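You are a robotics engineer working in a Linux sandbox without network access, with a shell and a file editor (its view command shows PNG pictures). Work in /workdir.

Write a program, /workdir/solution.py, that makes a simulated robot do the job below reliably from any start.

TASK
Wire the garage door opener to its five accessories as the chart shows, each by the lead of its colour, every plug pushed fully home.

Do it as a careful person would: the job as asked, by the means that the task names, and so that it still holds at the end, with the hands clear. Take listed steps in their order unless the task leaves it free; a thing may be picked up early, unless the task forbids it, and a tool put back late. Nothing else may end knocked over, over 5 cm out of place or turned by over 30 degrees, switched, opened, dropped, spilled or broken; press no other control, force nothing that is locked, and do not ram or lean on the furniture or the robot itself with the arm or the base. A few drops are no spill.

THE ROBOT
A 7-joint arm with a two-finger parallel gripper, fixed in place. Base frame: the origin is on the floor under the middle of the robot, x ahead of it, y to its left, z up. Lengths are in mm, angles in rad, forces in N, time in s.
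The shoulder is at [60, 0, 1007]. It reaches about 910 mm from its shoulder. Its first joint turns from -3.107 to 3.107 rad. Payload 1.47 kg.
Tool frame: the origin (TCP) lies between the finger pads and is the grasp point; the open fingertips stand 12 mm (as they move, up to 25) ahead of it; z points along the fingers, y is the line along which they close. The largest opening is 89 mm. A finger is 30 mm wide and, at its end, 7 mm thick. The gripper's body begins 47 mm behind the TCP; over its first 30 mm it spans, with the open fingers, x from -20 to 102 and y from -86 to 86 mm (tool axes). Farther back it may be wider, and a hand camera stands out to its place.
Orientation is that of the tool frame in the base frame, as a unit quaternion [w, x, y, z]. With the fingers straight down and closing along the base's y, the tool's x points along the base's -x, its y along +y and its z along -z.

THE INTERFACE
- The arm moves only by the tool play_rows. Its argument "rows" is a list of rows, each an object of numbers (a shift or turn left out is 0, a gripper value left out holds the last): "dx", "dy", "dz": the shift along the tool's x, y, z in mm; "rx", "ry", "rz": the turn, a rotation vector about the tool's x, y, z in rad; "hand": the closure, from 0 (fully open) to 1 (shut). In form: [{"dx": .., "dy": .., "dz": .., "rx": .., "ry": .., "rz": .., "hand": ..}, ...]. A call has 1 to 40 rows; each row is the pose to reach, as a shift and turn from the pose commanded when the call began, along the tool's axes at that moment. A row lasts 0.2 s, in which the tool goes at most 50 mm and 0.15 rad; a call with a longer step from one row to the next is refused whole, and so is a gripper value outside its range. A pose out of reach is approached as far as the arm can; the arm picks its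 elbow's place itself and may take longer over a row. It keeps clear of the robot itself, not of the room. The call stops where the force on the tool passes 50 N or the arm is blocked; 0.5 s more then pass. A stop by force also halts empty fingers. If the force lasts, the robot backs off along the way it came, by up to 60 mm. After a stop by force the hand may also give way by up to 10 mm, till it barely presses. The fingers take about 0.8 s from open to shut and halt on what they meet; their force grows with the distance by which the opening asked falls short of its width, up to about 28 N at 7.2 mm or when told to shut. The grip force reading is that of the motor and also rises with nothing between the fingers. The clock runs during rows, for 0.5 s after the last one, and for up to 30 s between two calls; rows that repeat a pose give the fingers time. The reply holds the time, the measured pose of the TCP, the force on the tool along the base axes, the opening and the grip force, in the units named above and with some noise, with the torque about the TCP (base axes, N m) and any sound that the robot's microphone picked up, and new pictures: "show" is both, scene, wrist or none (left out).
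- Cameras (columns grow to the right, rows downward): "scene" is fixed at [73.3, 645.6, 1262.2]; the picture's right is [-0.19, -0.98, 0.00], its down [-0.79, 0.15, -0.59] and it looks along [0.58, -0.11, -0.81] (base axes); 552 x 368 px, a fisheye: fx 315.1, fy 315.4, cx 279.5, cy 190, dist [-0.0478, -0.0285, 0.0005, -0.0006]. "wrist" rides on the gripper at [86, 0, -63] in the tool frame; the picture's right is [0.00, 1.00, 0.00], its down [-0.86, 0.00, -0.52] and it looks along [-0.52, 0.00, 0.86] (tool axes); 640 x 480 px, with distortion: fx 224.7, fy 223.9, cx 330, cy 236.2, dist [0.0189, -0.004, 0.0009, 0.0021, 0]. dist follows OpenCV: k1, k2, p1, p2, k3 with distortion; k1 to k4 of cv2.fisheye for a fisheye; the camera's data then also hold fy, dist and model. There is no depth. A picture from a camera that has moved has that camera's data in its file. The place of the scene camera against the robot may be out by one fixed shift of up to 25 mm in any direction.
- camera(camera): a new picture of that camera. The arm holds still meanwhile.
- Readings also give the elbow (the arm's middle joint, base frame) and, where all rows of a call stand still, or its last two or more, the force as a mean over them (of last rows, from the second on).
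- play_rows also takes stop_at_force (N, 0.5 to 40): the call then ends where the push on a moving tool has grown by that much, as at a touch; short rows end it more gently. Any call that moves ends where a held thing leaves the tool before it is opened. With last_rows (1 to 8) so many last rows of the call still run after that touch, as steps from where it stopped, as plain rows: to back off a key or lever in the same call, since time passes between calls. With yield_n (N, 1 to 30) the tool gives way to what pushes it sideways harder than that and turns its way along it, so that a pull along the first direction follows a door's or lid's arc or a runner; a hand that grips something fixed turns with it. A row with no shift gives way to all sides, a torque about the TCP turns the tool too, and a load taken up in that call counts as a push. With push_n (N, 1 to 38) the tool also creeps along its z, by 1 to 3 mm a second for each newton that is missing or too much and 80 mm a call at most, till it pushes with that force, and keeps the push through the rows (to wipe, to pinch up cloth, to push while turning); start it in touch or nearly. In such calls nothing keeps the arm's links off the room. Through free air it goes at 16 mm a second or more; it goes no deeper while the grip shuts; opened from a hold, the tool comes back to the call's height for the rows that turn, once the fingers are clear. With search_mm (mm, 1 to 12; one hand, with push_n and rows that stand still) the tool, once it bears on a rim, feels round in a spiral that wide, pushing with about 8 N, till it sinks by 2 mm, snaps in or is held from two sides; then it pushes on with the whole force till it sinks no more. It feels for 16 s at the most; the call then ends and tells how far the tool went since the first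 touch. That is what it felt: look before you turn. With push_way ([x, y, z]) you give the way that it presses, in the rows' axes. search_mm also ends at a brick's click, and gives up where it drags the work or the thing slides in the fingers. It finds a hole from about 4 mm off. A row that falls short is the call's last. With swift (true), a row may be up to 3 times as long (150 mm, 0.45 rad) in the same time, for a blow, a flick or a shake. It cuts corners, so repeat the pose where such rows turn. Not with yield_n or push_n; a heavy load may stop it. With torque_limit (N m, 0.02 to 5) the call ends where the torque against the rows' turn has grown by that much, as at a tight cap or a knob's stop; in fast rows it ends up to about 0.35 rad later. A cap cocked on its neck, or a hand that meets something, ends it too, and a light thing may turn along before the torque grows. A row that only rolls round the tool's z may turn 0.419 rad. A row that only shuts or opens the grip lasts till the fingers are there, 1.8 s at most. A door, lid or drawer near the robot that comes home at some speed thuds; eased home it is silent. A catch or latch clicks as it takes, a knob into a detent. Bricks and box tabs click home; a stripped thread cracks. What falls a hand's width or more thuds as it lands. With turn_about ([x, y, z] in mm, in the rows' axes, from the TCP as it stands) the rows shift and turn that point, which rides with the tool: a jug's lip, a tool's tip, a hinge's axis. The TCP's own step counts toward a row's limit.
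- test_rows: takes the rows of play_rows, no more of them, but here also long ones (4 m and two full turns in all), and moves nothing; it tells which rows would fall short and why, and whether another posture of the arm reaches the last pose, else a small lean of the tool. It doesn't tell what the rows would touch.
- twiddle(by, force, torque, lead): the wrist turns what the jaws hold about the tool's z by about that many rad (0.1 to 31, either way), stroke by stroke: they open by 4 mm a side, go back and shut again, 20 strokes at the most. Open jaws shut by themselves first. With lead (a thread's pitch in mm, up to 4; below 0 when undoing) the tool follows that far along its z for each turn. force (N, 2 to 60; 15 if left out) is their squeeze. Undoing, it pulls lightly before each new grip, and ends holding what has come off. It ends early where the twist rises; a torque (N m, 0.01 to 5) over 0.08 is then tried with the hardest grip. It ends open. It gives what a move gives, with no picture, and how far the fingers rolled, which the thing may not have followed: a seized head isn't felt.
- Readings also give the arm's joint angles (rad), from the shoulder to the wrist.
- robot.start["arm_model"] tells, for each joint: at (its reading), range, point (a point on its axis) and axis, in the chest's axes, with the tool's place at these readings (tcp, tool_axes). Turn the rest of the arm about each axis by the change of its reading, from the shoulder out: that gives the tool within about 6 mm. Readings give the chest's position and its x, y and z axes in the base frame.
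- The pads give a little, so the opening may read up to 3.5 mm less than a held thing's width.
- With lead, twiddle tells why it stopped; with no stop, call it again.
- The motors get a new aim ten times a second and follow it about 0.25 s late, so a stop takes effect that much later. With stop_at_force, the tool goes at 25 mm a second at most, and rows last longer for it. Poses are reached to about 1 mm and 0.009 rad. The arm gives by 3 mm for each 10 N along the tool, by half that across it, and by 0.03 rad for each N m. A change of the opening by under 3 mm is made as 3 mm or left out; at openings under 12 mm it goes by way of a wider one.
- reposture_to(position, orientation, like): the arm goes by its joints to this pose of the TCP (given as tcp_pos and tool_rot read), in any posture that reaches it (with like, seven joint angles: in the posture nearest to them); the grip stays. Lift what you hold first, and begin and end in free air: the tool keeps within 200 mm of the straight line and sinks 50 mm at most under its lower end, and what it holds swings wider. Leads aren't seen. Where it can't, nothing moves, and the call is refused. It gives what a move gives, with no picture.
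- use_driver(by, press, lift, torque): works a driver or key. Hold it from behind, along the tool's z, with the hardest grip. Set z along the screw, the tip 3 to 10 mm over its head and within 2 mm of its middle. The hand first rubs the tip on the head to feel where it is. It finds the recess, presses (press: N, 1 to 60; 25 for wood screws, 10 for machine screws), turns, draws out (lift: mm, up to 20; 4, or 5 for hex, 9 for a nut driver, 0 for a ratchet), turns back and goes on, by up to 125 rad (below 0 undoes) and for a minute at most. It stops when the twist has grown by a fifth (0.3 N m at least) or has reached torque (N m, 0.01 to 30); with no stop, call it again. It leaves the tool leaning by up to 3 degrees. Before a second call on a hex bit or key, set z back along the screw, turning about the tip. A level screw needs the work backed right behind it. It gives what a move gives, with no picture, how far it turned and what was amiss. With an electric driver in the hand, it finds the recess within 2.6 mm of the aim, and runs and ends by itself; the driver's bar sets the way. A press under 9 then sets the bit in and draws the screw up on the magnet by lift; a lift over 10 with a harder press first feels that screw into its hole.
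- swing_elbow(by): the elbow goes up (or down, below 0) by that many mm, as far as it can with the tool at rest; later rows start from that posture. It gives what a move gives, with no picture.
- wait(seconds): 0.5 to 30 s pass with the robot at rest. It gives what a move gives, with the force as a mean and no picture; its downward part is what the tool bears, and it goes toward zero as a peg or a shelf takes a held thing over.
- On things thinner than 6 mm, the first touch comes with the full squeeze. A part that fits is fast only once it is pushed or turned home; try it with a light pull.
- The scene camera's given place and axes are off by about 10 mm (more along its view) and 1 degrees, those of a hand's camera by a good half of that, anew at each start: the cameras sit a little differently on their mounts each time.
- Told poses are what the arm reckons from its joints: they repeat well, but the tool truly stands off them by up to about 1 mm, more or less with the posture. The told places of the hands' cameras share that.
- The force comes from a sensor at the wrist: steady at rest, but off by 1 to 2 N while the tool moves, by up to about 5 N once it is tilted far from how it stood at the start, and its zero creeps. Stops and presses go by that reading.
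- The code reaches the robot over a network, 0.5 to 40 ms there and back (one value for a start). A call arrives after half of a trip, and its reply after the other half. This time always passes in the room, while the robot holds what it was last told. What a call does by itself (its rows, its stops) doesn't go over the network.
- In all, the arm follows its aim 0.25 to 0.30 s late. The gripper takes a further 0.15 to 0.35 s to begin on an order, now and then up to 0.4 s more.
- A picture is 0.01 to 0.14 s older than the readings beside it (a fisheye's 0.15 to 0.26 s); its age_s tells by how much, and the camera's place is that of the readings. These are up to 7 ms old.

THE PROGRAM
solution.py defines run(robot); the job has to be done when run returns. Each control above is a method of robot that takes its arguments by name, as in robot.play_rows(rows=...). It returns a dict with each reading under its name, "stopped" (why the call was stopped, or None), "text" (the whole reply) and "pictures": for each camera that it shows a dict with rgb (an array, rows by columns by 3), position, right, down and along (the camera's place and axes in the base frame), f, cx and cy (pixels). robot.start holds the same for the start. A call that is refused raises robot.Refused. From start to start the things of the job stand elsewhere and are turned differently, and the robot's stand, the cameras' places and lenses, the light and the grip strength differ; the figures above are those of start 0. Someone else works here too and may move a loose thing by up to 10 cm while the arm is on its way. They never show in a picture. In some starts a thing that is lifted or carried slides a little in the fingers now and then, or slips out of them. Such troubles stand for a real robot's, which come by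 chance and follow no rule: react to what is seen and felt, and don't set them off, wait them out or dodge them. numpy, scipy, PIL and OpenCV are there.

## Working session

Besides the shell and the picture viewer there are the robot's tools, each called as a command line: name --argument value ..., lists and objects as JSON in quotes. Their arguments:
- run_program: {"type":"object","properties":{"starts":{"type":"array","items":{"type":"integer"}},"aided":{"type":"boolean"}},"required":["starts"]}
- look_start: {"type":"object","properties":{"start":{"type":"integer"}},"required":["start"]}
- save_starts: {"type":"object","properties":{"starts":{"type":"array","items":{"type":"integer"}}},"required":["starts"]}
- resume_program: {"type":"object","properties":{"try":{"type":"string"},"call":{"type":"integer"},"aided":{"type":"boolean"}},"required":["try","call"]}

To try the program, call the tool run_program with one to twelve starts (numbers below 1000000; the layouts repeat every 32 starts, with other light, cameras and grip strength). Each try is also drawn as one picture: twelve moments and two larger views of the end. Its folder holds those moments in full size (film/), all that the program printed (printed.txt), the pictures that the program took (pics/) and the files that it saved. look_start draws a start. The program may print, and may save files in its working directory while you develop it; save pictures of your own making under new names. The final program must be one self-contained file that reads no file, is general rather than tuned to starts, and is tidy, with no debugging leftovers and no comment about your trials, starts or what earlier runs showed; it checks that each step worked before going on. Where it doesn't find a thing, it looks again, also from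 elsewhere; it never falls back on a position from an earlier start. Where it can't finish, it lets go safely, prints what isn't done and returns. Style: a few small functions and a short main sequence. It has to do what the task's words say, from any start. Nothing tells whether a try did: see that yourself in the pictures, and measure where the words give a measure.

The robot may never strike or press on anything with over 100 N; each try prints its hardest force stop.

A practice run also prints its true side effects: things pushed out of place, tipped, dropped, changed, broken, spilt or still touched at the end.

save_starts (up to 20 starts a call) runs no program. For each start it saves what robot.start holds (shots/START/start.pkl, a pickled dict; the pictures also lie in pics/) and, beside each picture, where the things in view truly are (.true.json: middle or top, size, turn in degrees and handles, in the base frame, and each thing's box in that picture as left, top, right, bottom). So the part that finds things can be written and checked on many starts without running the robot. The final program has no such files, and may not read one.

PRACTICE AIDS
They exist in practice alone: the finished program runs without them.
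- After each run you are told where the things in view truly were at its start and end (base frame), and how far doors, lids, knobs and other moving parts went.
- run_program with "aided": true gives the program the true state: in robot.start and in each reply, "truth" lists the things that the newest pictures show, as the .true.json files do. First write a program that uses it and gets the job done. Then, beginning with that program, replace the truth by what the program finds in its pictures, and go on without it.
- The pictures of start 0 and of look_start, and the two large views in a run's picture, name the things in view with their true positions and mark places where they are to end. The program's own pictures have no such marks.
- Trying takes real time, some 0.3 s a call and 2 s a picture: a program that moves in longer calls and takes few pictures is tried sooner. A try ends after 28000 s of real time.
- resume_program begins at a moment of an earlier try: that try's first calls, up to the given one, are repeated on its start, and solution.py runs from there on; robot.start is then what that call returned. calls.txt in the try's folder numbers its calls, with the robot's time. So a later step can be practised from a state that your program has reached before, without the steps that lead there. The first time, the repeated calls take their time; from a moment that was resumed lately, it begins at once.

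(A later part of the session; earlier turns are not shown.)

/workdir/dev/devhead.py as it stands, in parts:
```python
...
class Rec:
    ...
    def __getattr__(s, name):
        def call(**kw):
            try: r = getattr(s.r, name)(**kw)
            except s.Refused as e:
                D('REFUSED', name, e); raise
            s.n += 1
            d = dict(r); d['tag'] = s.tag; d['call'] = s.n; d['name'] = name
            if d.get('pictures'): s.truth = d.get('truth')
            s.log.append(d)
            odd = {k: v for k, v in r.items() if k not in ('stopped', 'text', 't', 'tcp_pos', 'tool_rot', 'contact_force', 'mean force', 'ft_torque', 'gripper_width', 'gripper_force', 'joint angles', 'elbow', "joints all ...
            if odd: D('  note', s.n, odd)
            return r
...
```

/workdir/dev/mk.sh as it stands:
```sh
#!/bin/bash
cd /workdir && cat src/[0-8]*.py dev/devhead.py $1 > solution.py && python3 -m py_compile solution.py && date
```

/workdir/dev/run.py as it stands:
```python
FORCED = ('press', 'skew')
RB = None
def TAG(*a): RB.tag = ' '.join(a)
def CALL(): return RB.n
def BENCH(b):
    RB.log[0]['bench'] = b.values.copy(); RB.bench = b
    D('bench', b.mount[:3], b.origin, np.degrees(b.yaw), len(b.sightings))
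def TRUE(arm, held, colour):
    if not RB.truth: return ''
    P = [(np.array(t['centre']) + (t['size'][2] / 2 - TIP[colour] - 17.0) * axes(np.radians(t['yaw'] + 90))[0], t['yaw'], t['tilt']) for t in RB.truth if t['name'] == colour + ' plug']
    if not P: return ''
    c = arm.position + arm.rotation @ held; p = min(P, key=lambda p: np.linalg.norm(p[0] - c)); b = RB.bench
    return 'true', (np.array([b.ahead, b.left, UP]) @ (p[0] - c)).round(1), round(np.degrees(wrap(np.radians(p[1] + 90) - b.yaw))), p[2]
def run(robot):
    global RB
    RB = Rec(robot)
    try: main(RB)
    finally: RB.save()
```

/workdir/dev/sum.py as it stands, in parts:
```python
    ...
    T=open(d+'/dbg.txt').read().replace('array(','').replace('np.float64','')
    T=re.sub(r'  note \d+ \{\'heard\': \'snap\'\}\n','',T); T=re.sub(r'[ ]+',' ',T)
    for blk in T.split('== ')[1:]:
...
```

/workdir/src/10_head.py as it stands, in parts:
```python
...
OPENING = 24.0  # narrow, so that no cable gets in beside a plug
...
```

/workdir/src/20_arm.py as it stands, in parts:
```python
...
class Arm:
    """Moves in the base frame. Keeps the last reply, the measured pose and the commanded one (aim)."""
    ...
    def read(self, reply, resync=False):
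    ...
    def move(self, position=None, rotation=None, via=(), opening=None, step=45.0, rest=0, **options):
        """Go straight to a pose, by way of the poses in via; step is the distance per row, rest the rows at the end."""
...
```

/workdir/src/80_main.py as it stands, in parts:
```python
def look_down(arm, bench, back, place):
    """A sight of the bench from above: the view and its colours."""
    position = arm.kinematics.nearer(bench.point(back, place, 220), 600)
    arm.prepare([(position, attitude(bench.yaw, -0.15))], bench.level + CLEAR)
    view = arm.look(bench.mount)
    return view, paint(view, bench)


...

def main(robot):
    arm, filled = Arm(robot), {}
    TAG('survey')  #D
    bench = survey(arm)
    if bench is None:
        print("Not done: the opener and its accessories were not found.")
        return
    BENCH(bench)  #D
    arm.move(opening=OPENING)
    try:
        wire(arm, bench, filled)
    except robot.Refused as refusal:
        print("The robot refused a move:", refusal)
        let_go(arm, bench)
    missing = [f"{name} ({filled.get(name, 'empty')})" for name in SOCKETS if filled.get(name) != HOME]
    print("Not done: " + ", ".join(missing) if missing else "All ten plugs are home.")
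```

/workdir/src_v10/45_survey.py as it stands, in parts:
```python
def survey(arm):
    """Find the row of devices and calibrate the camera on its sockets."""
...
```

```bash
cd /workdir && python3 dev/sum.py 'runs/011_start4[23589]' 'runs/011_start5*' -bad | cut -c1-210
```

```text
##### runs/011_start42
green beam receiver #46  93,-277,34,0.83 | park at [ 90. -331.] | way 0.26 -0.60 | touch -1.55 | note 58 {'taken': ''} | laid
red backup battery #97  92,-54,44,0.99 | park at [ 90. -143.] | cl56 e0,0:20 s1.00 | note 109 {'taken': ''} | laid
white wall control #121 137,183,34,0.99,110,139,31,0.98 | REFUSED reposture_to it found no way there; nothing moved | REFUSED reposture_to it found no way there; nothing moved | REFUSED reposture_to it found no
blue port 2 #208  71,-23,63,0.91 | park at [90. -3.] | FLIP | note 220 {'taken': ''} | laid
red port 4 #234 101,-56,50,0.99 | way 0.26 -0.30 | cl104 e-10,0:12 s1.00 | note 247 {'taken': ''} | T1.3,-0.,0.4,0,90 | rise 3.85 | levelled 9.93 False | note 252 {'taken': ''} | p7.7:14,1,-2 | SEARCH 3.84[-17.
blue entry keypad #273  25,-60,-8,0.81 | FLIP | cl312 e0,-25:0 s0.76 | note 282 {'taken': ''} | w 0.00
blue entry keypad #288  23,-56,-7,0.87 | FLIP | cl332 e0,-25:0 s0.79 | note 297 {'taken': ''} | w 0.00
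blue entry keypad #303  23,-55,-7,0.74 | no tug 0
blue entry keypad #305  23,-55,-6,0.74 | FLIP | cl320 e-0,-25:0 s0.73 | note 314 {'taken': ''} | w 0.00
blue entry keypad #320  23,-54,-3,0.73 | FLIP | cl356 e0,-25:0 s0.73 | note 329 {'taken': ''} | w 0.00
blue entry keypad #335  23,-54,-6,0.76 | no tug 0
blue entry keypad #337  23,-54,-6,0.75 | way None None
blue entry keypad #339  23,-55,-6,0.75 | FLIP | cl340 e-10,-25:0 s0.69 | note 348 {'taken': ''} | w 0.00
blue entry keypad #354  25,-52,-2,0.74 | no tug 0
blue entry keypad #356  24,-52,-3,0.75 | FLIP | cl360 e0,-25:0 s0.65 | note 365 {'taken': ''} | w 0.00
blue entry keypad #371  23,-54,-3,0.72 | FLIP | cl328 e0,-25:0 s0.73 | note 380 {'taken': ''} | w 0.00
blue entry keypad #386  23,-54,-3,0.74 | no tug 0
yellow beam sender #388 105,321,6,0.98,100,271,6,0.99 | park at [ 90. 255.] | way 0.26 0.30 | cl84 e20,0:0 s1.00 | note 400 {'taken': ''} | laid
yellow beam sender #407 105,321,6,0.98, 87,254,0,0.98 | note 417 {'taken': ''} | T0.1,0.6,-0.8,1,90 | p7.1:6,-0,-0 | p5.6:14,3,-3 | c7 | note 437 {'taken': ''} | max29 OK | pressed -0.82 | g-0.9
green port 5 #521  80,-327,10,0.94 | FLIP | note 533 {'taken': ''} | T0.4,-0.1,-0.5,0,94 | p7.6:7,-1,0 | p6.1:15,0,-3 | c5 | note 551 {'taken': ''} | max18 OK | pressed -1.43 | g-1.4
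final False | entry keypad -0.69 -10.02 1.95
blue port 2 #590  24,-54,-3,0.78 | park at [120. -3.] | cl352 e-50,-40:12 s0.73 | note 597 {'taken': ''} | w 2.80
blue port 2 #603  24,-55,-4,0.78 | park at [150. -3.] | cl336 e-30,-25:12 s0.78 | note 610 {'taken': ''} | w 3.20
blue port 2 #616  24,-55,-4,0.91 | note 627 {'taken': ''} | tug [145. -73.] cost 111.39 touch -0.21 w 2.80 | tugged False | note 631 {'heard': 'thud'}
##### runs/011_start43
green beam receiver #50  109,-241,45,0.92 | park at [ 120. -328.] | way 0.26 -0.60 | touch -1.35 | note 62 {'taken': ''} | laid
red backup battery #72  72,-191,-8,0.97, 69,-139,-6,0.96 | FLIP | cl12 e0,0:0 s0.97 | note 82 {'taken': ''} | T-1.1,-0.3,-0.2,0,90 | p5.5:14,-0,-3 | SEARCH 4.68[-18.6 -0.9 0.0] | max21 OK | g0.3
white wall control #111  84,181,2,0.98, 85,129,-1,0.99 | note 121 {'taken': ''} | T-0.8,-0.3,-0.,0,90 | p5.5:8,1,-1 | p4.7:14,1,-2 | c8 | note 142 {'taken': ''} | max30 OK | pressed -0.67 | g-0.7
blue port 2 #202  36,-104,1,0.95 | park at [90. -3.] | FLIP | cl500 e0,25:0 s0.99 | note 211 {'taken': ''} | w 0.00
blue port 2 #217  33,-102,2,0.97 | park at [90. -3.] | FLIP | cl468 e0,25:0 s0.99 | note 226 {'taken': ''} | w 0.00
blue port 2 #232  29,-101,3,0.99 | note 243 {'taken': ''} | tug [ 114. -121.] cost 570.96 touch 0.40 w 5.30 | tugged False
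blue port 2 #250  67,-55,-15,0.95 | park at [90. -3.] | way 0.26 0.30 | note 261 {'taken': ''} | laid
red port 4 #271 172,-29,83,1.0 | FLIP | cl176 e20,-0:12 s0.99 | note 284 {'taken': ''} | T-6.3,-0.4,-0.8,0,90 | rise -2.65 | p3.0:3,2,-0 | p-3.3:16,1,-1 | c6 | note 307 {'taken': ''} | p0.6:42,0,-3 | pressed 0.
blue entry keypad #333  73,-30,-12,0.95 | FLIP | cl40 e-10,0:12 s1.00 | note 344 {'taken': ''} | T-0.1,-0.5,-0.9,0,90 | p7.8:4,1,0 | p2.9:14,-0,-1 | c6 | note 365 {'taken': ''} | max21 OK | pressed -0.38 | g-0.
yellow beam sender #385  90,354,9,0.99, 83,303,7,1.0 | park at [ 90. 255.] | way 0.26 0.60 | cl56 e-20,0:4 s0.87 | touch -1.45 | note 398 {'taken': ''} | laid
final False | note 543 {'taken': ''} | max22 OK | pressed -0.33 | g-0.3
##### runs/011_start45
green beam receiver #45  140,-300,47,0.96 | park at [ 110. -328.] | way 0.26 -0.60 | touch -1.48 | note 57 {'taken': ''} | laid
red backup battery #67  78,-138,-25,0.96, 58,-91,-23,0.97 | FLIP | note 79 {'taken': ''} | T1.,-0.4,-0.1,0,90 | rise 3.60 | levelled 9.28 False | note 83 {'taken': ''} | p7.9:12,0,-3 | SEARCH 6.06[-20.0 -0.0 0.
white wall control #112  89,194,-28,0.99,116,150,-26,0.99 | note 124 {'taken': ''} | T-0.8,-0.2,-0.5,0,89 | p6.2:4,-1,1 | p4.0:14,2,-3 | c7 | note 144 {'taken': ''} | max25 OK | pressed -0.84 | g-0.7
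blue port 2 #168 89,77,7,0.97,84,25,5,0.94 | park at [90. -3.] | way 0.26 0.30 | note 180 {'taken': ''} | laid
yellow port 1 #344  82,252,7,0.99 | way 0.26 0.60 | cl4 e0,0:0 s0.93 | touch -1.53 | note 356 {'taken': ''} | T5.3,0.2,-1.1,1,90 | rise 5.85 | levelled 15.08 False | note 360 {'taken': ''} | SEARCH 13.73[-27.7 
final False | port 1 -0.00 7.06 -43.96
yellow beam sender #447  51,100,-41,0.99 | park at [ 90. 230.] | note 457 {'taken': ''} | laid! | snag [101.42 217.25 75.52] [ 0.9 -1.2 -1.1] stopped in row 3: the force on the tool changed by | note 462 {'take
yellow beam sender #466  75,190,-17,0.84 | park at [ 90. 249.] | way 0.26 0.60 | cl216 e-0,-25:0 s0.98 | note 473 {'taken': ''} | laid!
##### runs/011_start48
green beam receiver #54  137,-223,62,0.98 | park at [ 150. -328.] | way 0.26 -0.60 | cl4 e0,0:0 s1.00 | note 66 {'taken': ''} | laid
white wall control #128  55,121,-15,0.97,63,69,-14,0.98 | way 0.26 -0.30 | note 138 {'taken': ''} | T0.5,0.7,-1.2,0,90 | rise 3.60 | levelled 9.28 False | note 142 {'taken': ''} | p9.8:12,3,-3 | SEARCH 7.84[-21
blue port 2 #229  61,-71,25,0.96 | park at [90. -3.] | way 0.26 -0.30 | cl296 e0,25:0 s1.00 | note 238 {'taken': ''} | laid!
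red port 4 #253 44,-8,60,0.98 | way 0.40 -0.30 | cl388 e-10,55:0 s1.00 | note 262 {'taken': ''} | w 0.00
red port 4 #268  40,-12,57,0.99 | way 0.40 -0.30 | cl404 e-0,55:8 s1.00 | note 277 {'taken': ''} | w 0.00
red port 4 #283  37,-14,55,0.99 | note 293 {'taken': ''} | tug [ 139. -121.] cost 91.27 touch 0.01 w 2.80 | tugged True
red port 4 #300  23,-57,37,0.98 | way 0.26 -0.60 | cl656 e-70,0:8 s1.00 | note 313 {'taken': ''} | w 3.20
red port 4 #339  22,-54,-156,0.54 | way None None
blue entry keypad #371  27,-35,27,0.96 | way 0.26 -0.30 | cl424 e0,25:0 s1.00 | note 380 {'taken': ''} | w 0.00
blue entry keypad #386  26,-34,29,0.98 | way 0.26 -0.60 | cl356 e0,25:0 s1.00 | note 395 {'taken': ''} | w 0.00
blue entry keypad #401  26,-29,35,0.98 | note 412 {'taken': ''} | tug [146. -80.] cost 81.89 touch 0.15 w 2.80 | tugged False | snag [198.71 -9.28 166.35] [ 0.5 1.9 -0.5] stopped in row 8: the force on the tool
yellow beam sender #451  79,276,22,0.79, 62,265,25,0.75 | park at [150. 252.] | cl360 e-0,-25:0 s0.86 | note 458 {'taken': ''} | w 0.00
yellow beam sender #462  91,305,34,0.75, 76,294,34,0.75 | park at [ 90. 255.] | way 0.40 0.30 | weak close view [] 0.71 | cl384 e0,-25:0 s0.75 | note 471 {'taken': ''} | w 0.00
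yellow beam sender #477  92,309,35,0.76, 77,298,37,0.77 | note 488 {'taken': ''} | tug [149. 196.] cost 56.92 touch -0.09 w 3.20 | tugged False
yellow beam sender #528  61,307,27,0.6 | park at [130. 230.] | cl204 e-30,0:20 s0.86 | note 539 {'taken': ''} | laid
green port 5 #607  100,-322,25,0.99 | FLIP | note 619 {'taken': ''} | T0.,0.2,-0.9,1,90 | p7.5:5,1,-0 | p4.8:14,0,-2 | c5 | note 640 {'taken': ''} | max25 OK | pressed -1.12 | g-1.1
final False | port 4 -0.05 12.33 9.07
red port 4 #683  47,-232,-44,0.98 | note 695 {'taken': ''} | nohole | T0.6,0.2,5.7,-1,61 | rise -9.15 | putting back None 14.80 [ 0.19 0.29 -0.1 ] | note 699 {'taken': ''} | laid
##### runs/011_start49
green beam receiver #50  93,-303,25,0.93 | park at [ 90. -328.] | way 0.26 -0.60 | touch -1.38 | note 62 {'taken': ''} | laid
red backup battery #72  49,-82,9,0.94, 55,-31,9,0.98 | note 82 {'taken': ''} | T-1.2,0.6,-0.6,0,90 | rise 3.85 | levelled 9.93 False | note 86 {'taken': ''} | p7.5:15,-2,-3 | SEARCH 6.98[-20.9 0.7 -1.0] | c5 | 
white wall control #138 158,135,-33,0.9,185,92,-33,0.99 | way 0.26 -0.30 | cl84 e0,0:24 s0.96 | touch 3.07 | note 149 {'taken': ''} | T-0.8,-0.8,-1.6,-1,97 | p10.7:12,2,-2 | SEARCH 4.50[-18.5 0.2 -0.3] | p4.3:1
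blue entry keypad #296  30,-27,-33,0.88 | way 0.26 0.30 | cl168 e-20,-0:0 s1.00 | note 307 {'taken': ''} | nohole | T-1.2,-0.5,-0.7,0,90 | rise 2.85 | levelled 7.35 False | note 312 {'taken': ''} | p7.4:6,-0,-1
yellow beam sender #349 110,362,2,0.99,110,311,-1,0.99 | park at [150. 230.] | way 0.26 -0.60 | touch -1.85 | note 359 {'taken': ''} | laid
yellow beam sender #365 109,360,13,0.99,145,229,-11,0.99 | note 375 {'taken': ''} | T-0.1,0.4,-0.6,0,90 | rise 3.10 | levelled 7.99 False | note 379 {'taken': ''} | p10.8:12,4,-1 | SEARCH 8.48[-22.4 -0.1 -0.5] 
white port 3 #425 132,107,-51,0.89 | way 0.26 0.60 | touch -1.52 | note 433 {'taken': ''} | nohole | T4.6,0.1,-0.6,0,90 | rise 6.60 | levelled 17.02 False | note 437 {'taken': ''} | p15.7:14,0,4 | SEARCH 14.49[
yellow port 1 #485 127,133,-64,0.97 | cl52 e0,0:24 s1.00 | touch 3.72 | note 494 {'taken': ''} | T-1.6,0.2,-0.1,0,88 | rise 4.85 | levelled 12.50 False | note 498 {'taken': ''} | p10.3:11,1,-1 | SEARCH 8.40[-22
final False | port 3 0.01 17.19 8.85 | port 1 0.71 8.76 2.91 | note 594 {'taken': ''} | max19 OK | pressed 0.76 | g0.0 | wall control 0.82 2.79 -0.06
white wall control #615 42,-5,-16,0.92 | park at [ 90. 155.] | way 0.26 -0.30 | note 625 {'taken': ''} | laid!
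white wall control #631 98,35,-48,0.67 | park at [ 90. 155.] | cl48 e0,0:16 s0.83 | note 641 {'taken': ''} | laid
final False | port 3 0.78 3.92 0.77 | note 704 {'taken': ''} | p-0.4:39,1,-4 | pressed -0.40 | wall control 0.82 2.92 -0.15
##### runs/011_start50
green beam receiver #51  45,-199,43,0.93 | park at [ 90. -328.] | way 0.26 -0.60 | touch -1.46 | note 61 {'taken': ''} | laid
red backup battery #71  80,-101,24,0.98,100,-54,28,1.0 | note 83 {'taken': ''} | T0.6,-1.2,0.,0,92 | p7.0:13,-2,-2 | SEARCH 5.63[-19.6 0.6 0.5] | max20 OK | g2.2
red port 4 #208  100,-161,45,1.0 | FLIP | note 220 {'taken': ''} | T0.7,-0.2,-0.1,0,90 | p6.2:14,-1,-3 | SEARCH 5.34[-19.3 0.5 -0.2] | max17 OK | g1.5
##### runs/011_start51
red backup battery #47  146,-130,-4,0.81,143,-79,-1,0.98 | way 0.26 0.60 | cl176 e40,-0:0 s1.00 | touch 13.04
red backup battery #66  148,-131,-5,0.93,144,-79,-4,0.93 | FLIP | cl64 e20,0:0 s1.00 | note 79 {'taken': ''} | T0.1,0.1,-1.,0,90 | p5.9:12,-0,-3 | SEARCH 4.65[-18.6 0.0 -0.1] | max17 OK | g1.7
red port 4 #196 175,-17,108,1.0 | FLIP | cl276 e20,0:4 s1.00 | note 209 {'taken': ''} | T1.1,-0.4,-0.7,0,90 | p7.1:13,0,-3 | SEARCH 6.54[-20.5 0.0 0.2] | c4 | max18 OK | g2.0
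yellow port 1 #340  88,226,-24,0.88 | way 0.26 -0.60 | touch -1.53 | note 350 {'taken': ''} | T4.5,-0.2,-0.5,-1,90 | rise 3.10 | levelled 7.99 False | note 354 {'taken': ''} | p12.9:16,2,-0 | SEARCH 9.61[-23.6 
##### runs/011_start52
green beam receiver #41  133,-242,57,0.66 | park at [ 140. -328.] | way 0.26 -0.60 | touch -1.40 | note 53 {'taken': ''} | laid
white wall control #119 172,130,-8,0.98,179,78,-10,0.98 | way 0.26 -0.30 | note 129 {'taken': ''} | T-0.9,-0.2,-0.4,-1,87 | p6.5:5,-0,-1 | p4.9:14,2,-2 | c9 | note 150 {'taken': ''} | max25 OK | pressed -0.93 |
white wall control #171 169,78,-60,0.88 | park at [130. 102.] | cl12 e0,0:0 s0.82 | note 181 {'taken': ''} | laid
blue port 2 #206 95,63,9,0.97,91,-2,-1,0.89 | way 0.26 -0.30 | cl12 e0,0:4 s1.00 | touch 8.06
blue port 2 #220 95,62,11,0.99,90,-2,0,0.88 | touch 7.85 | note 232 {'taken': ''} | T0.7,-0.5,-0.5,-1,90 | rise 5.10 | levelled 13.15 False | note 236 {'taken': ''} | p10.7:13,2,-3 | SEARCH 5.36[-19.3 -0.3 2.0]
red port 4 #265 101,-76,65,0.95 | FLIP | note 277 {'taken': ''} | T0.2,0.2,-0.7,0,90 | rise 2.60 | levelled 6.70 False | note 281 {'taken': ''} | p6.2:16,1,-3 | SEARCH 5.58[-19.5 -0.1 -0.6 ] | max23 OK | g0.8
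blue entry keypad #307  78,-12,-12,0.87 | way 0.26 -0.60 | touch -1.50 | note 318 {'taken': ''} | T5.8,-0.5,-1.1,-1,90 | rise 3.85 | levelled 9.93 False | note 322 {'taken': ''} | p12.5:13,1,-1 | SEARCH 7.57[-2
yellow beam sender #372  82,207,-11,0.77 | park at [130. 233.] | cl136 e-20,0:0 s1.00 | note 383 {'taken': ''} | laid
yellow port 1 #425 110,223,-35,0.99 | note 435 {'taken': ''} | T0.3,0.1,-0.6,0,90 | p7.0:7,0,-0 | p5.7:15,2,-3 | c6 | note 454 {'taken': ''} | max27 OK | pressed -1.28 | g-1.3
##### runs/011_start53
green beam receiver #51  85,-224,44,0.96 | park at [ 90. -328.] | way 0.26 -0.60 | cl68 e-10,0:8 s0.99 | touch 1.74 | note 64 {'taken': ''} | laid!
red backup battery #75  60,-208,0,0.99, 89,-123,27,0.97 | note 85 {'taken': ''} | T0.4,-0.2,0.,0,90 | p5.3:13,-0,-2 | SEARCH 3.15[-17.1 0.4 -0.1 ] | max12 OK | g0.9
yellow port 1 #324 108,248,-29,0.99 | way 0.26 -0.60 | touch -1.33 | note 332 {'taken': ''} | T5.,0.2,-0.7,-1,90 | rise 6.35 | levelled 16.37 False | note 336 {'taken': ''} | SEARCH 15.12[-29.1 0.2 -6.3] | c5 |
final False | port 1 0.00 -2.49 -44.6
yellow beam sender #428  32,100,-46,0.99 | park at [ 90. 230.] | way 0.26 0.60 | cl40 e-10,-0:0 s1.00 | touch -1.41 | note 437 {'taken': ''} | laid!
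yellow beam sender #444  85,193,-36,0.77 | park at [ 90. 252.] | way 0.26 0.60 | cl192 e-50,-0:0 s1.00 | touch -1.21 | note 455 {'taken': ''} | w 15.70 | laid!
yellow beam sender #462  66,211,-24,0.88 | park at [130. 255.] | cl0 e0,0:0 s0.67 | note 470 {'taken': ''} | laid!
yellow beam sender #476  88,210,-26,0.78 | park at [ 90. 255.] | cl176 e-50,0:4 s1.00 | note 487 {'taken': ''} | laid!
yellow port 1 #494  87,218,-24,0.86 | way 0.26 -0.30 | cl100 e-30,0:8 s0.82 | note 505 {'taken': ''} | putting back stopped in row 7: the force on the tool changed by as much as was asked; the commanded pose no
yellow port 1 #514  88,210,-34,0.71 | cl156 e-30,-0:16 s0.93 | note 525 {'taken': ''} | putting back stopped in row 6: the force on the tool changed by as much as was asked; the commanded pose now l | note 528 
yellow port 1 #534  92,206,-44,0.79 | cl136 e-20,-0:0 s0.90 | note 545 {'taken': ''} | putting back stopped in row 6: the force on the tool changed by as much as was asked; the commanded pose now l | note 548 {
yellow port 1 #554  89,202,-39,0.74 | way 0.26 0.30 | cl232 e-30,0:0 s1.00 | note 564 {'taken': ''} | putting back stopped in row 6: the force on the tool changed by as much as was asked; the commanded pose now
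yellow port 1 #573  92,200,-40,0.82 | cl168 e-30,-0:12 s1.00 | note 584 {'taken': ''} | putting back stopped in row 6: the force on the tool changed by as much as was asked; the commanded pose now l | note 587 
yellow port 1 #593  98,200,-45,0.88 | cl152 e-30,-0:0 s0.91 | note 604 {'taken': ''} | putting back stopped in row 6: the force on the tool changed by as much as was asked; the commanded pose now l | note 607 {
yellow port 1 #613  94,195,-45,0.86 | way 0.26 -0.60 | weak close view [0.54] 0.54 | cl176 e-50,-0:4 s0.86 | note 624 {'taken': ''} | w 2.80
final False | wall control 0.80 3.93 -0.23 | note 689 {'taken': ''} | p-1.5:40,2,-3 | pressed -1.47
```

```bash
cd /workdir && sed -i "s/if odd: D('  note', s.n, odd)/odd.pop('taken', None)\n            if odd: D('  note', s.n, odd)/" dev/devhead.py && sed -i "s/^    T=re.sub(r'  note/    T=re.sub(r\"  note \\\\d+ \\\\{'taken': ''\\\\}\\\\n\",'',T)\n    T=re.sub(r'  note/" dev/sum.py && sed -n 5,8p dev/sum.py && python3 - <<'E'
s=open('/workdir/dev/run.py').read()
s=s.replace("def run(robot):",'''def main(robot):
    arm = Arm(robot); TAG('survey'); bench = survey(arm); BENCH(bench); arm.move(opening=OPENING)
    for place in (-270, -90, 90, 270):
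        TAG('over', str(place)); look_down(arm, bench, 110, place)
def run(robot):''')
open('/workdir/dev/run_look.py','w').write(s)
E
bash dev/mk.sh dev/run_look.py
```

```text
    T=open(d+'/dbg.txt').read().replace('array(','').replace('np.float64','')
    T=re.sub(r"  note \d+ \{'taken': ''\}\n",'',T)
    T=re.sub(r'  note \d+ \{\'heard\': \'snap\'\}\n','',T); T=re.sub(r'[ ]+',' ',T)
    for blk in T.split('== ')[1:]:
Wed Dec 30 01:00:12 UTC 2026
```

run_program --starts '[64,65,66,67,68,69,70,71,72,73,74,75]' --aided true

```text
start 64: the program ran to its end; ended at 45 s after 25 calls; force stops 0; side effects: none; picture: runs/012_start64/film.png
truly, at the start (base frame, mm): yellow lead middle [393.0, 542.0, 743.0]; yellow plug middle [500.0, 525.0, 747.0], turned -85.0 degrees; yellow plug middle [495.0, 577.0, 747.0], turned -85.0 degrees; blue lead middle [404.0, 201.0, 743.0]; blue plug middle [510.0, 215.0, 747.0], turned -96.0 degrees; blue plug middle [504.0, 163.0, 747.0], turned -97.0 degrees; white lead middle [368.0, 283.0, 744.0]; white plug middle [466.0, 327.0, 747.0], turned -51.0 degrees; white plug middle [434.0, 367.0, 747.0], turned -51.0 degrees; red lead middle [361.0, 22.0, 744.0]; red plug middle [427.0, 101.0, 747.0], turned -55.0 degrees; red plug middle [465.0, 60.0, 747.0], turned -56.0 degrees; green lead middle [323.0, -5.0, 743.0]; green plug middle [436.0, -21.0, 748.0], turned -109.0 degrees; green plug middle [404.0, -67.0, 747.0], turned -112.0 degrees
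truly, at the end (base frame, mm): yellow lead middle [393.0, 542.0, 743.0]; yellow plug middle [500.0, 525.0, 747.0], turned -85.0 degrees; yellow plug middle [495.0, 577.0, 747.0], turned -85.0 degrees; blue lead middle [404.0, 201.0, 743.0]; blue plug middle [510.0, 215.0, 747.0], turned -96.0 degrees; blue plug middle [504.0, 163.0, 747.0], turned -97.0 degrees; white lead middle [368.0, 283.0, 744.0]; white plug middle [466.0, 327.0, 747.0], turned -51.0 degrees; white plug middle [434.0, 367.0, 747.0], turned -51.0 degrees; red lead middle [361.0, 22.0, 744.0]; red plug middle [427.0, 101.0, 747.0], turned -55.0 degrees; red plug middle [465.0, 60.0, 747.0], turned -56.0 degrees; green lead middle [323.0, -5.0, 743.0]

start 65: the program ran to its end; ended at 57 s after 29 calls; force stops 0; side effects: none; picture: runs/012_start65/film.png
truly, at the start (base frame, mm): yellow lead middle [-1.0, 563.0, 743.0]; yellow plug middle [98.0, 605.0, 747.0], turned -53.0 degrees; yellow plug middle [66.0, 647.0, 747.0], turned -53.0 degrees; blue lead middle [226.0, 324.0, 743.0]; blue plug middle [297.0, 406.0, 748.0], turned -54.0 degrees; blue plug middle [326.0, 363.0, 747.0], turned -55.0 degrees; white lead middle [200.0, 360.0, 744.0]; white plug middle [258.0, 451.0, 747.0], turned -17.0 degrees; white plug middle [208.0, 467.0, 747.0], turned -17.0 degrees; red lead middle [386.0, 185.0, 744.0]; red plug middle [395.0, 290.0, 747.0], turned -18.0 degrees; red plug middle [445.0, 274.0, 747.0], turned -18.0 degrees; green lead middle [434.0, 146.0, 744.0]; green plug middle [498.0, 234.0, 748.0], turned -48.0 degrees; green plug middle [529.0, 193.0, 747.0], turned -50.0 degrees
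truly, at the end (base frame, mm): yellow lead middle [-1.0, 563.0, 743.0]; yellow plug middle [98.0, 605.0, 747.0], turned -53.0 degrees; yellow plug middle [66.0, 647.0, 747.0], turned -53.0 degrees; blue lead middle [226.0, 324.0, 743.0]; blue plug middle [297.0, 406.0, 748.0], turned -54.0 degrees; blue plug middle [326.0, 363.0, 747.0], turned -55.0 degrees; white lead middle [200.0, 360.0, 744.0]; white plug middle [258.0, 451.0, 747.0], turned -17.0 degrees; white plug middle [208.0, 467.0, 747.0], turned -17.0 degrees; red lead middle [386.0, 185.0, 744.0]; red plug middle [395.0, 290.0, 747.0], turned -18.0 degrees; red plug middle [445.0, 274.0, 747.0], turned -18.0 degrees; green lead middle [434.0, 146.0, 744.0]; green plug middle [498.0, 234.0, 748.0], turned -48.0 degrees; green plug middle [529.0, 193.0, 747.0], turned -50.0 degrees

start 66: the program ran to its end; ended at 43 s after 23 calls; force stops 0; side effects: none; picture: runs/012_start66/film.png
truly, at the start (base frame, mm): yellow lead middle [-63.0, 597.0, 743.0]; yellow plug middle [37.0, 647.0, 747.0], turned -54.0 degrees; yellow plug middle [0.0, 681.0, 747.0], turned -47.0 degrees; blue lead middle [259.0, 398.0, 743.0]; blue plug middle [253.0, 506.0, 747.0], turned -11.0 degrees; blue plug middle [304.0, 496.0, 747.0], turned -10.0 degrees; white lead middle [56.0, 528.0, 743.0]; white plug middle [152.0, 570.0, 747.0], turned -54.0 degrees; white plug middle [125.0, 612.0, 747.0], turned -48.0 degrees; red lead middle [313.0, 368.0, 745.0]; red plug middle [385.0, 444.0, 748.0], turned -56.0 degrees; red plug middle [415.0, 401.0, 747.0], turned -57.0 degrees; green lead middle [486.0, 150.0, 743.0]; green plug middle [503.0, 256.0, 747.0], turned -23.0 degrees; green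 plug middle [551.0, 236.0, 747.0], turned -23.0 degrees
truly, at the end (base frame, mm): yellow lead middle [-63.0, 597.0, 743.0]; yellow plug middle [37.0, 647.0, 747.0], turned -54.0 degrees; yellow plug middle [0.0, 681.0, 747.0], turned -47.0 degrees; blue lead middle [259.0, 398.0, 743.0]; blue plug middle [253.0, 506.0, 747.0], turned -11.0 degrees; blue plug middle [304.0, 496.0, 747.0], turned -10.0 degrees; white lead middle [56.0, 528.0, 743.0]; white plug middle [152.0, 570.0, 747.0], turned -54.0 degrees; white plug middle [125.0, 612.0, 747.0], turned -48.0 degrees; red lead middle [313.0, 368.0, 745.0]; red plug middle [385.0, 444.0, 748.0], turned -56.0 degrees; red plug middle [415.0, 401.0, 747.0], turned -57.0 degrees; green lead middle [486.0, 150.0, 743.0]; green plug middle [503.0, 256.0, 747.0], turned -23.0 degrees; green plug middle [551.0, 236.0, 747.0], turned -23.0 degrees

start 67: the program ran to its end; ended at 54 s after 27 calls; force stops 0; side effects: none; picture: runs/012_start67/film.png
truly, at the start (base frame, mm): yellow lead middle [482.0, 534.0, 743.0]; yellow plug middle [556.0, 455.0, 747.0], turned -123.0 degrees; yellow plug middle [584.0, 499.0, 747.0], turned -123.0 degrees; blue lead middle [480.0, 158.0, 745.0]; blue plug middle [561.0, 228.0, 747.0], turned -62.0 degrees; blue plug middle [585.0, 181.0, 747.0], turned -62.0 degrees; white lead middle [457.0, 289.0, 743.0]; white plug middle [563.0, 302.0, 747.0], turned -69.0 degrees; white plug middle [545.0, 350.0, 747.0], turned -69.0 degrees; red lead middle [471.0, 90.0, 743.0]; red plug middle [569.0, 51.0, 747.0], turned -126.0 degrees; red plug middle [538.0, 9.0, 747.0], turned -126.0 degrees; green lead middle [453.0, -150.0, 743.0]; green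 plug middle [558.0, -130.0, 747.0], turned -93.0 degrees; green plug middle [556.0, -182.0, 747.0], turned -93.0 degrees
truly, at the end (base frame, mm): yellow lead middle [482.0, 534.0, 743.0]; yellow plug middle [556.0, 455.0, 747.0], turned -123.0 degrees; yellow plug middle [584.0, 499.0, 747.0], turned -123.0 degrees; blue lead middle [480.0, 158.0, 745.0]; blue plug middle [561.0, 228.0, 747.0], turned -62.0 degrees; blue plug middle [585.0, 181.0, 747.0], turned -62.0 degrees; white lead middle [457.0, 289.0, 743.0]; white plug middle [563.0, 302.0, 747.0], turned -69.0 degrees; white plug middle [545.0, 350.0, 747.0], turned -69.0 degrees; red lead middle [471.0, 90.0, 743.0]; red plug middle [569.0, 51.0, 747.0], turned -126.0 degrees; red plug middle [538.0, 9.0, 747.0], turned -126.0 degrees; green lead middle [453.0, -150.0, 743.0]

start 68: the program ran to its end; ended at 44 s after 23 calls; force stops 0; side effects: none; picture: runs/012_start68/film.png
truly, at the start (base frame, mm): yellow lead middle [29.0, 643.0, 743.0]; yellow plug middle [132.0, 671.0, 747.0], turned -61.0 degrees; blue lead middle [176.0, 380.0, 743.0]; blue plug middle [221.0, 477.0, 747.0], turned -38.0 degrees; blue plug middle [262.0, 445.0, 747.0], turned -38.0 degrees; white lead middle [142.0, 506.0, 743.0]; white plug middle [215.0, 584.0, 747.0], turned -29.0 degrees; white plug middle [170.0, 609.0, 747.0], turned -29.0 degrees; red lead middle [297.0, 384.0, 743.0]; red plug middle [377.0, 453.0, 747.0], turned -63.0 degrees; red plug middle [400.0, 406.0, 747.0], turned -64.0 degrees; green lead middle [381.0, 260.0, 743.0]; green plug middle [449.0, 343.0, 747.0], turned -53.0 degrees; green plug middle [480.0, 302.0, 747.0], turned -53.0 degrees
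truly, at the end (base frame, mm): yellow lead middle [29.0, 643.0, 743.0]; yellow plug middle [132.0, 671.0, 747.0], turned -61.0 degrees; yellow plug middle [107.0, 716.0, 747.0], turned -61.0 degrees; blue lead middle [176.0, 380.0, 743.0]; blue plug middle [221.0, 477.0, 747.0], turned -38.0 degrees; blue plug middle [262.0, 445.0, 747.0], turned -38.0 degrees; white lead middle [142.0, 506.0, 743.0]; white plug middle [215.0, 584.0, 747.0], turned -29.0 degrees; white plug middle [170.0, 609.0, 747.0], turned -29.0 degrees; red lead middle [297.0, 384.0, 743.0]; red plug middle [377.0, 453.0, 747.0], turned -63.0 degrees; red plug middle [400.0, 406.0, 747.0], turned -64.0 degrees; green lead middle [381.0, 260.0, 743.0]; green plug middle [449.0, 343.0, 747.0], turned -53.0 degrees

start 69: the program ran to its end; ended at 43 s after 25 calls; force stops 0; side effects: none; picture: runs/012_start69/film.png
truly, at the start (base frame, mm): yellow lead middle [433.0, 566.0, 743.0]; yellow plug middle [508.0, 488.0, 747.0], turned -123.0 degrees; yellow plug middle [536.0, 532.0, 747.0], turned -123.0 degrees; blue lead middle [429.0, 195.0, 744.0]; blue plug middle [519.0, 253.0, 747.0], turned -72.0 degrees; blue plug middle [535.0, 204.0, 747.0], turned -72.0 degrees; white lead middle [416.0, 330.0, 743.0]; white plug middle [520.0, 305.0, 747.0], turned -89.0 degrees; white plug middle [519.0, 357.0, 747.0], turned -89.0 degrees; red lead middle [402.0, 154.0, 743.0]; red plug middle [512.0, 152.0, 748.0], turned -97.0 degrees; red plug middle [491.0, 108.0, 747.0], turned -103.0 degrees; green lead middle [430.0, 43.0, 743.0]; green plug middle [534.0, 15.0, 747.0], turned -119.0 degrees; green plug middle [508.0, -31.0, 747.0], turned -119.0 degrees
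truly, at the end (base frame, mm): yellow lead middle [433.0, 566.0, 743.0]; yellow plug middle [508.0, 488.0, 747.0], turned -123.0 degrees; yellow plug middle [536.0, 532.0, 747.0], turned -123.0 degrees; blue lead middle [429.0, 195.0, 744.0]; blue plug middle [519.0, 253.0, 747.0], turned -72.0 degrees; blue plug middle [535.0, 204.0, 747.0], turned -72.0 degrees; white lead middle [416.0, 330.0, 743.0]; white plug middle [520.0, 305.0, 747.0], turned -89.0 degrees; white plug middle [519.0, 357.0, 747.0], turned -89.0 degrees; red lead middle [402.0, 154.0, 743.0]; red plug middle [512.0, 152.0, 748.0], turned -97.0 degrees; red plug middle [491.0, 108.0, 747.0], turned -103.0 degrees; green lead middle [430.0, 43.0, 743.0]; green plug middle [534.0, 15.0, 747.0], turned -119.0 degrees

start 70: the program ran to its end; ended at 55 s after 27 calls; force stops 0; side effects: none; picture: runs/012_start70/film.png
truly, at the start (base frame, mm): yellow lead middle [80.0, 639.0, 743.0]; yellow plug middle [185.0, 663.0, 747.0], turned -63.0 degrees; yellow plug middle [161.0, 709.0, 747.0], turned -63.0 degrees; blue lead middle [224.0, 461.0, 744.0]; blue plug middle [278.0, 549.0, 747.0], turned -49.0 degrees; blue plug middle [320.0, 516.0, 747.0], turned -45.0 degrees; white lead middle [189.0, 563.0, 743.0]; white plug middle [281.0, 611.0, 747.0], turned -48.0 degrees; white plug middle [250.0, 657.0, 747.0], turned -46.0 degrees; red lead middle [411.0, 289.0, 743.0]; red plug middle [473.0, 375.0, 747.0], turned -50.0 degrees; red plug middle [506.0, 335.0, 747.0], turned -50.0 degrees; green lead middle [531.0, 204.0, 743.0]; green plug middle [587.0, 296.0, 747.0], turned -45.0 degrees; green plug middle [624.0, 259.0, 747.0], turned -45.0 degrees
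truly, at the end (base frame, mm): yellow lead middle [80.0, 639.0, 743.0]; yellow plug middle [185.0, 663.0, 747.0], turned -63.0 degrees; yellow plug middle [161.0, 709.0, 747.0], turned -63.0 degrees; blue lead middle [224.0, 461.0, 744.0]; blue plug middle [278.0, 549.0, 747.0], turned -49.0 degrees; blue plug middle [320.0, 516.0, 747.0], turned -45.0 degrees; white lead middle [189.0, 563.0, 743.0]; white plug middle [281.0, 611.0, 747.0], turned -48.0 degrees; white plug middle [250.0, 657.0, 747.0], turned -46.0 degrees; red lead middle [411.0, 289.0, 743.0]; red plug middle [473.0, 375.0, 747.0], turned -50.0 degrees; red plug middle [506.0, 335.0, 747.0], turned -50.0 degrees; green lead middle [531.0, 204.0, 743.0]; green plug middle [587.0, 296.0, 747.0], turned -45.0 degrees; green plug middle [624.0, 259.0, 747.0], turned -45.0 degrees

start 71: the program ran to its end; ended at 54 s after 27 calls; force stops 0; side effects: none; picture: runs/012_start71/film.png
truly, at the start (base frame, mm): yellow lead middle [333.0, 505.0, 743.0]; blue lead middle [399.0, 119.0, 743.0]; blue plug middle [503.0, 145.0, 747.0], turned -90.0 degrees; blue plug middle [503.0, 93.0, 747.0], turned -90.0 degrees; white lead middle [401.0, 336.0, 743.0]; white plug middle [485.0, 269.0, 747.0], turned -115.0 degrees; white plug middle [506.0, 316.0, 747.0], turned -115.0 degrees; red lead middle [373.0, -10.0, 743.0]; red plug middle [478.0, -7.0, 747.0], turned -103.0 degrees; red plug middle [467.0, -58.0, 747.0], turned -103.0 degrees; green lead middle [354.0, -193.0, 743.0]; green plug middle [444.0, -133.0, 747.0], turned -70.0 degrees; green plug middle [461.0, -182.0, 747.0], turned -70.0 degrees
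truly, at the end (base frame, mm): yellow lead middle [333.0, 505.0, 743.0]; yellow plug middle [416.0, 436.0, 747.0], turned -116.0 degrees; yellow plug middle [438.0, 483.0, 747.0], turned -116.0 degrees; blue lead middle [399.0, 119.0, 743.0]; blue plug middle [503.0, 145.0, 747.0], turned -90.0 degrees; blue plug middle [503.0, 93.0, 747.0], turned -90.0 degrees; white lead middle [401.0, 336.0, 743.0]; white plug middle [485.0, 269.0, 747.0], turned -115.0 degrees; white plug middle [506.0, 316.0, 747.0], turned -115.0 degrees; red lead middle [373.0, -10.0, 743.0]; red plug middle [478.0, -7.0, 747.0], turned -103.0 degrees; red plug middle [467.0, -58.0, 747.0], turned -103.0 degrees; green lead middle [354.0, -193.0, 743.0]; green plug middle [444.0, -133.0, 747.0], turned -70.0 degrees; green plug middle [461.0, -182.0, 747.0], turned -70.0 degrees; wiring chart middle [844.0, 554.0, 873.0], turned -74.0 degrees

start 72: the program ran to its end; ended at 51 s after 25 calls; force stops 0; side effects: none; picture: runs/012_start72/film.png
truly, at the start (base frame, mm): yellow lead middle [370.0, 461.0, 742.0]; yellow plug middle [478.0, 466.0, 747.0], turned -73.0 degrees; yellow plug middle [463.0, 516.0, 747.0], turned -73.0 degrees; blue lead middle [401.0, 241.0, 743.0]; blue plug middle [505.0, 216.0, 747.0], turned -118.0 degrees; blue plug middle [481.0, 170.0, 747.0], turned -118.0 degrees; white lead middle [482.0, 351.0, 743.0]; white plug middle [569.0, 290.0, 747.0], turned -111.0 degrees; white plug middle [588.0, 338.0, 747.0], turned -111.0 degrees; red lead middle [482.0, 216.0, 750.0]; red plug middle [583.0, 176.0, 747.0], turned -125.0 degrees; red plug middle [553.0, 134.0, 747.0], turned -125.0 degrees; green lead middle [428.0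, -47.0, 743.0]; green plug middle [535.0, -53.0, 747.0], turned -107.0 degrees; green plug middle [520.0, -102.0, 747.0], turned -107.0 degrees
truly, at the end (base frame, mm): yellow lead middle [370.0, 461.0, 742.0]; yellow plug middle [478.0, 466.0, 747.0], turned -73.0 degrees; yellow plug middle [463.0, 516.0, 747.0], turned -73.0 degrees; blue lead middle [401.0, 241.0, 743.0]; blue plug middle [505.0, 216.0, 747.0], turned -118.0 degrees; blue plug middle [481.0, 170.0, 747.0], turned -118.0 degrees; white lead middle [482.0, 351.0, 743.0]; white plug middle [569.0, 290.0, 747.0], turned -111.0 degrees; white plug middle [588.0, 338.0, 747.0], turned -111.0 degrees; red lead middle [482.0, 216.0, 750.0]; red plug middle [583.0, 176.0, 747.0], turned -125.0 degrees; red plug middle [553.0, 134.0, 747.0], turned -125.0 degrees; green lead middle [428.0, -47.0, 743.0]; green plug middle [535.0, -53.0, 747.0], turned -107.0 degrees; green plug middle [520.0, -102.0, 747.0], turned -107.0 degrees

start 73: the program ran to its end; ended at 58 s after 29 calls; force stops 0; side effects: none; picture: runs/012_start73/film.png
truly, at the start (base frame, mm): yellow lead middle [-85.0, 469.0, 739.0]; yellow plug middle [20.0, 492.0, 747.0], turned -64.0 degrees; yellow plug middle [-3.0, 538.0, 747.0], turned -64.0 degrees; blue lead middle [175.0, 428.0, 743.0]; blue plug middle [271.0, 477.0, 747.0], turned -77.0 degrees; blue plug middle [282.0, 426.0, 747.0], turned -77.0 degrees; white lead middle [34.0, 550.0, 745.0]; white plug middle [147.0, 542.0, 747.0], turned -78.0 degrees; white plug middle [136.0, 593.0, 747.0], turned -78.0 degrees; red lead middle [290.0, 231.0, 743.0]; red plug middle [380.0, 287.0, 747.0], turned -73.0 degrees; red plug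 middle [395.0, 237.0, 747.0], turned -73.0 degrees; green lead middle [353.0, 122.0, 743.0]; green plug middle [442.0, 183.0, 747.0], turned -69.0 degrees; green plug middle [460.0, 134.0, 747.0], turned -69.0 degrees
truly, at the end (base frame, mm): yellow lead middle [-85.0, 469.0, 739.0]; yellow plug middle [20.0, 492.0, 747.0], turned -64.0 degrees; yellow plug middle [-3.0, 538.0, 747.0], turned -64.0 degrees; blue lead middle [175.0, 428.0, 743.0]; blue plug middle [271.0, 477.0, 747.0], turned -77.0 degrees; blue plug middle [282.0, 426.0, 747.0], turned -77.0 degrees; white lead middle [34.0, 550.0, 745.0]; white plug middle [147.0, 542.0, 747.0], turned -78.0 degrees; white plug middle [136.0, 593.0, 747.0], turned -78.0 degrees; red lead middle [290.0, 231.0, 743.0]; red plug middle [380.0, 287.0, 747.0], turned -73.0 degrees; red plug middle [395.0, 237.0, 747.0], turned -73.0 degrees; green lead middle [353.0, 122.0, 743.0]; green plug middle [442.0, 183.0, 747.0], turned -69.0 degrees; green plug middle [460.0, 134.0, 747.0], turned -69.0 degrees

start 74: the program ran to its end; ended at 47 s after 25 calls; force stops 0; side effects: none; picture: runs/012_start74/film.png
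truly, at the start (base frame, mm): yellow lead middle [-7.0, 543.0, 743.0]; yellow plug middle [80.0, 606.0, 747.0], turned -40.0 degrees; yellow plug middle [41.0, 639.0, 747.0], turned -40.0 degrees; blue lead middle [237.0, 350.0, 744.0]; blue plug middle [226.0, 457.0, 747.0], turned -8.0 degrees; blue plug middle [277.0, 450.0, 747.0], turned -8.0 degrees; white lead middle [116.0, 409.0, 743.0]; white plug middle [166.0, 504.0, 747.0], turned -13.0 degrees; white plug middle [115.0, 516.0, 747.0], turned -13.0 degrees; red lead middle [248.0, 284.0, 743.0]; red plug middle [304.0, 373.0, 747.0], turned -46.0 degrees; red plug middle [340.0, 336.0, 747.0], turned -46.0 degrees; green lead middle [381.0, 151.0, 743.0]; green plug middle [464.0, 220.0, 747.0], turned -64.0 degrees; green plug middle [486.0, 173.0, 747.0], turned -65.0 degrees
truly, at the end (base frame, mm): yellow lead middle [-7.0, 543.0, 743.0]; yellow plug middle [80.0, 606.0, 747.0], turned -40.0 degrees; yellow plug middle [41.0, 639.0, 747.0], turned -40.0 degrees; blue lead middle [237.0, 350.0, 744.0]; blue plug middle [226.0, 457.0, 747.0], turned -8.0 degrees; blue plug middle [277.0, 450.0, 747.0], turned -8.0 degrees; white lead middle [116.0, 409.0, 743.0]; white plug middle [166.0, 504.0, 747.0], turned -13.0 degrees; white plug middle [115.0, 516.0, 747.0], turned -13.0 degrees; red lead middle [248.0, 284.0, 743.0]; red plug middle [304.0, 373.0, 747.0], turned -46.0 degrees; red plug middle [340.0, 336.0, 747.0], turned -46.0 degrees; green lead middle [381.0, 151.0, 743.0]; green plug middle [464.0, 220.0, 747.0], turned -64.0 degrees; green plug middle [486.0, 173.0, 747.0], turned -65.0 degrees

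start 75: the program ran to its end; ended at 53 s after 27 calls; force stops 0; side effects: none; picture: runs/012_start75/film.png
truly, at the start (base frame, mm): yellow lead middle [396.0, 467.0, 743.0]; yellow plug middle [503.0, 454.0, 747.0], turned -83.0 degrees; yellow plug middle [496.0, 505.0, 747.0], turned -83.0 degrees; blue lead middle [410.0, 71.0, 744.0]; blue plug middle [503.0, 123.0, 747.0], turned -74.0 degrees; blue plug middle [518.0, 73.0, 748.0], turned -77.0 degrees; white lead middle [396.0, 306.0, 743.0]; white plug middle [499.0, 278.0, 747.0], turned -91.0 degrees; white plug middle [500.0, 330.0, 747.0], turned -91.0 degrees; red lead middle [411.0, -2.0, 744.0]; red plug middle [515.0, 11.0, 747.0], turned -96.0 degrees; red plug middle [510.0, -41.0, 747.0], turned -96.0 degrees; green lead middle [389.0, -156.0, 743.0]; green plug middle [474.0, -89.0, 747.0], turned -65.0 degrees; green plug middle [495.0, -136.0, 747.0], turned -65.0 degrees
truly, at the end (base frame, mm): yellow lead middle [396.0, 467.0, 743.0]; yellow plug middle [503.0, 454.0, 747.0], turned -83.0 degrees; yellow plug middle [496.0, 505.0, 747.0], turned -83.0 degrees; blue lead middle [410.0, 71.0, 744.0]; blue plug middle [503.0, 123.0, 747.0], turned -74.0 degrees; blue plug middle [518.0, 73.0, 748.0], turned -77.0 degrees; white lead middle [396.0, 306.0, 743.0]; white plug middle [499.0, 278.0, 747.0], turned -91.0 degrees; white plug middle [500.0, 330.0, 747.0], turned -91.0 degrees; red lead middle [411.0, -2.0, 744.0]; red plug middle [515.0, 11.0, 747.0], turned -96.0 degrees; red plug middle [510.0, -41.0, 747.0], turned -96.0 degrees; green lead middle [389.0, -156.0, 743.0]; green plug middle [474.0, -89.0, 747.0], turned -65.0 degrees;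 green plug middle [495.0, -136.0, 747.0], turned -65.0 degrees; wiring chart middle [853.0, 385.0, 873.0], turned -80.0 degrees
```

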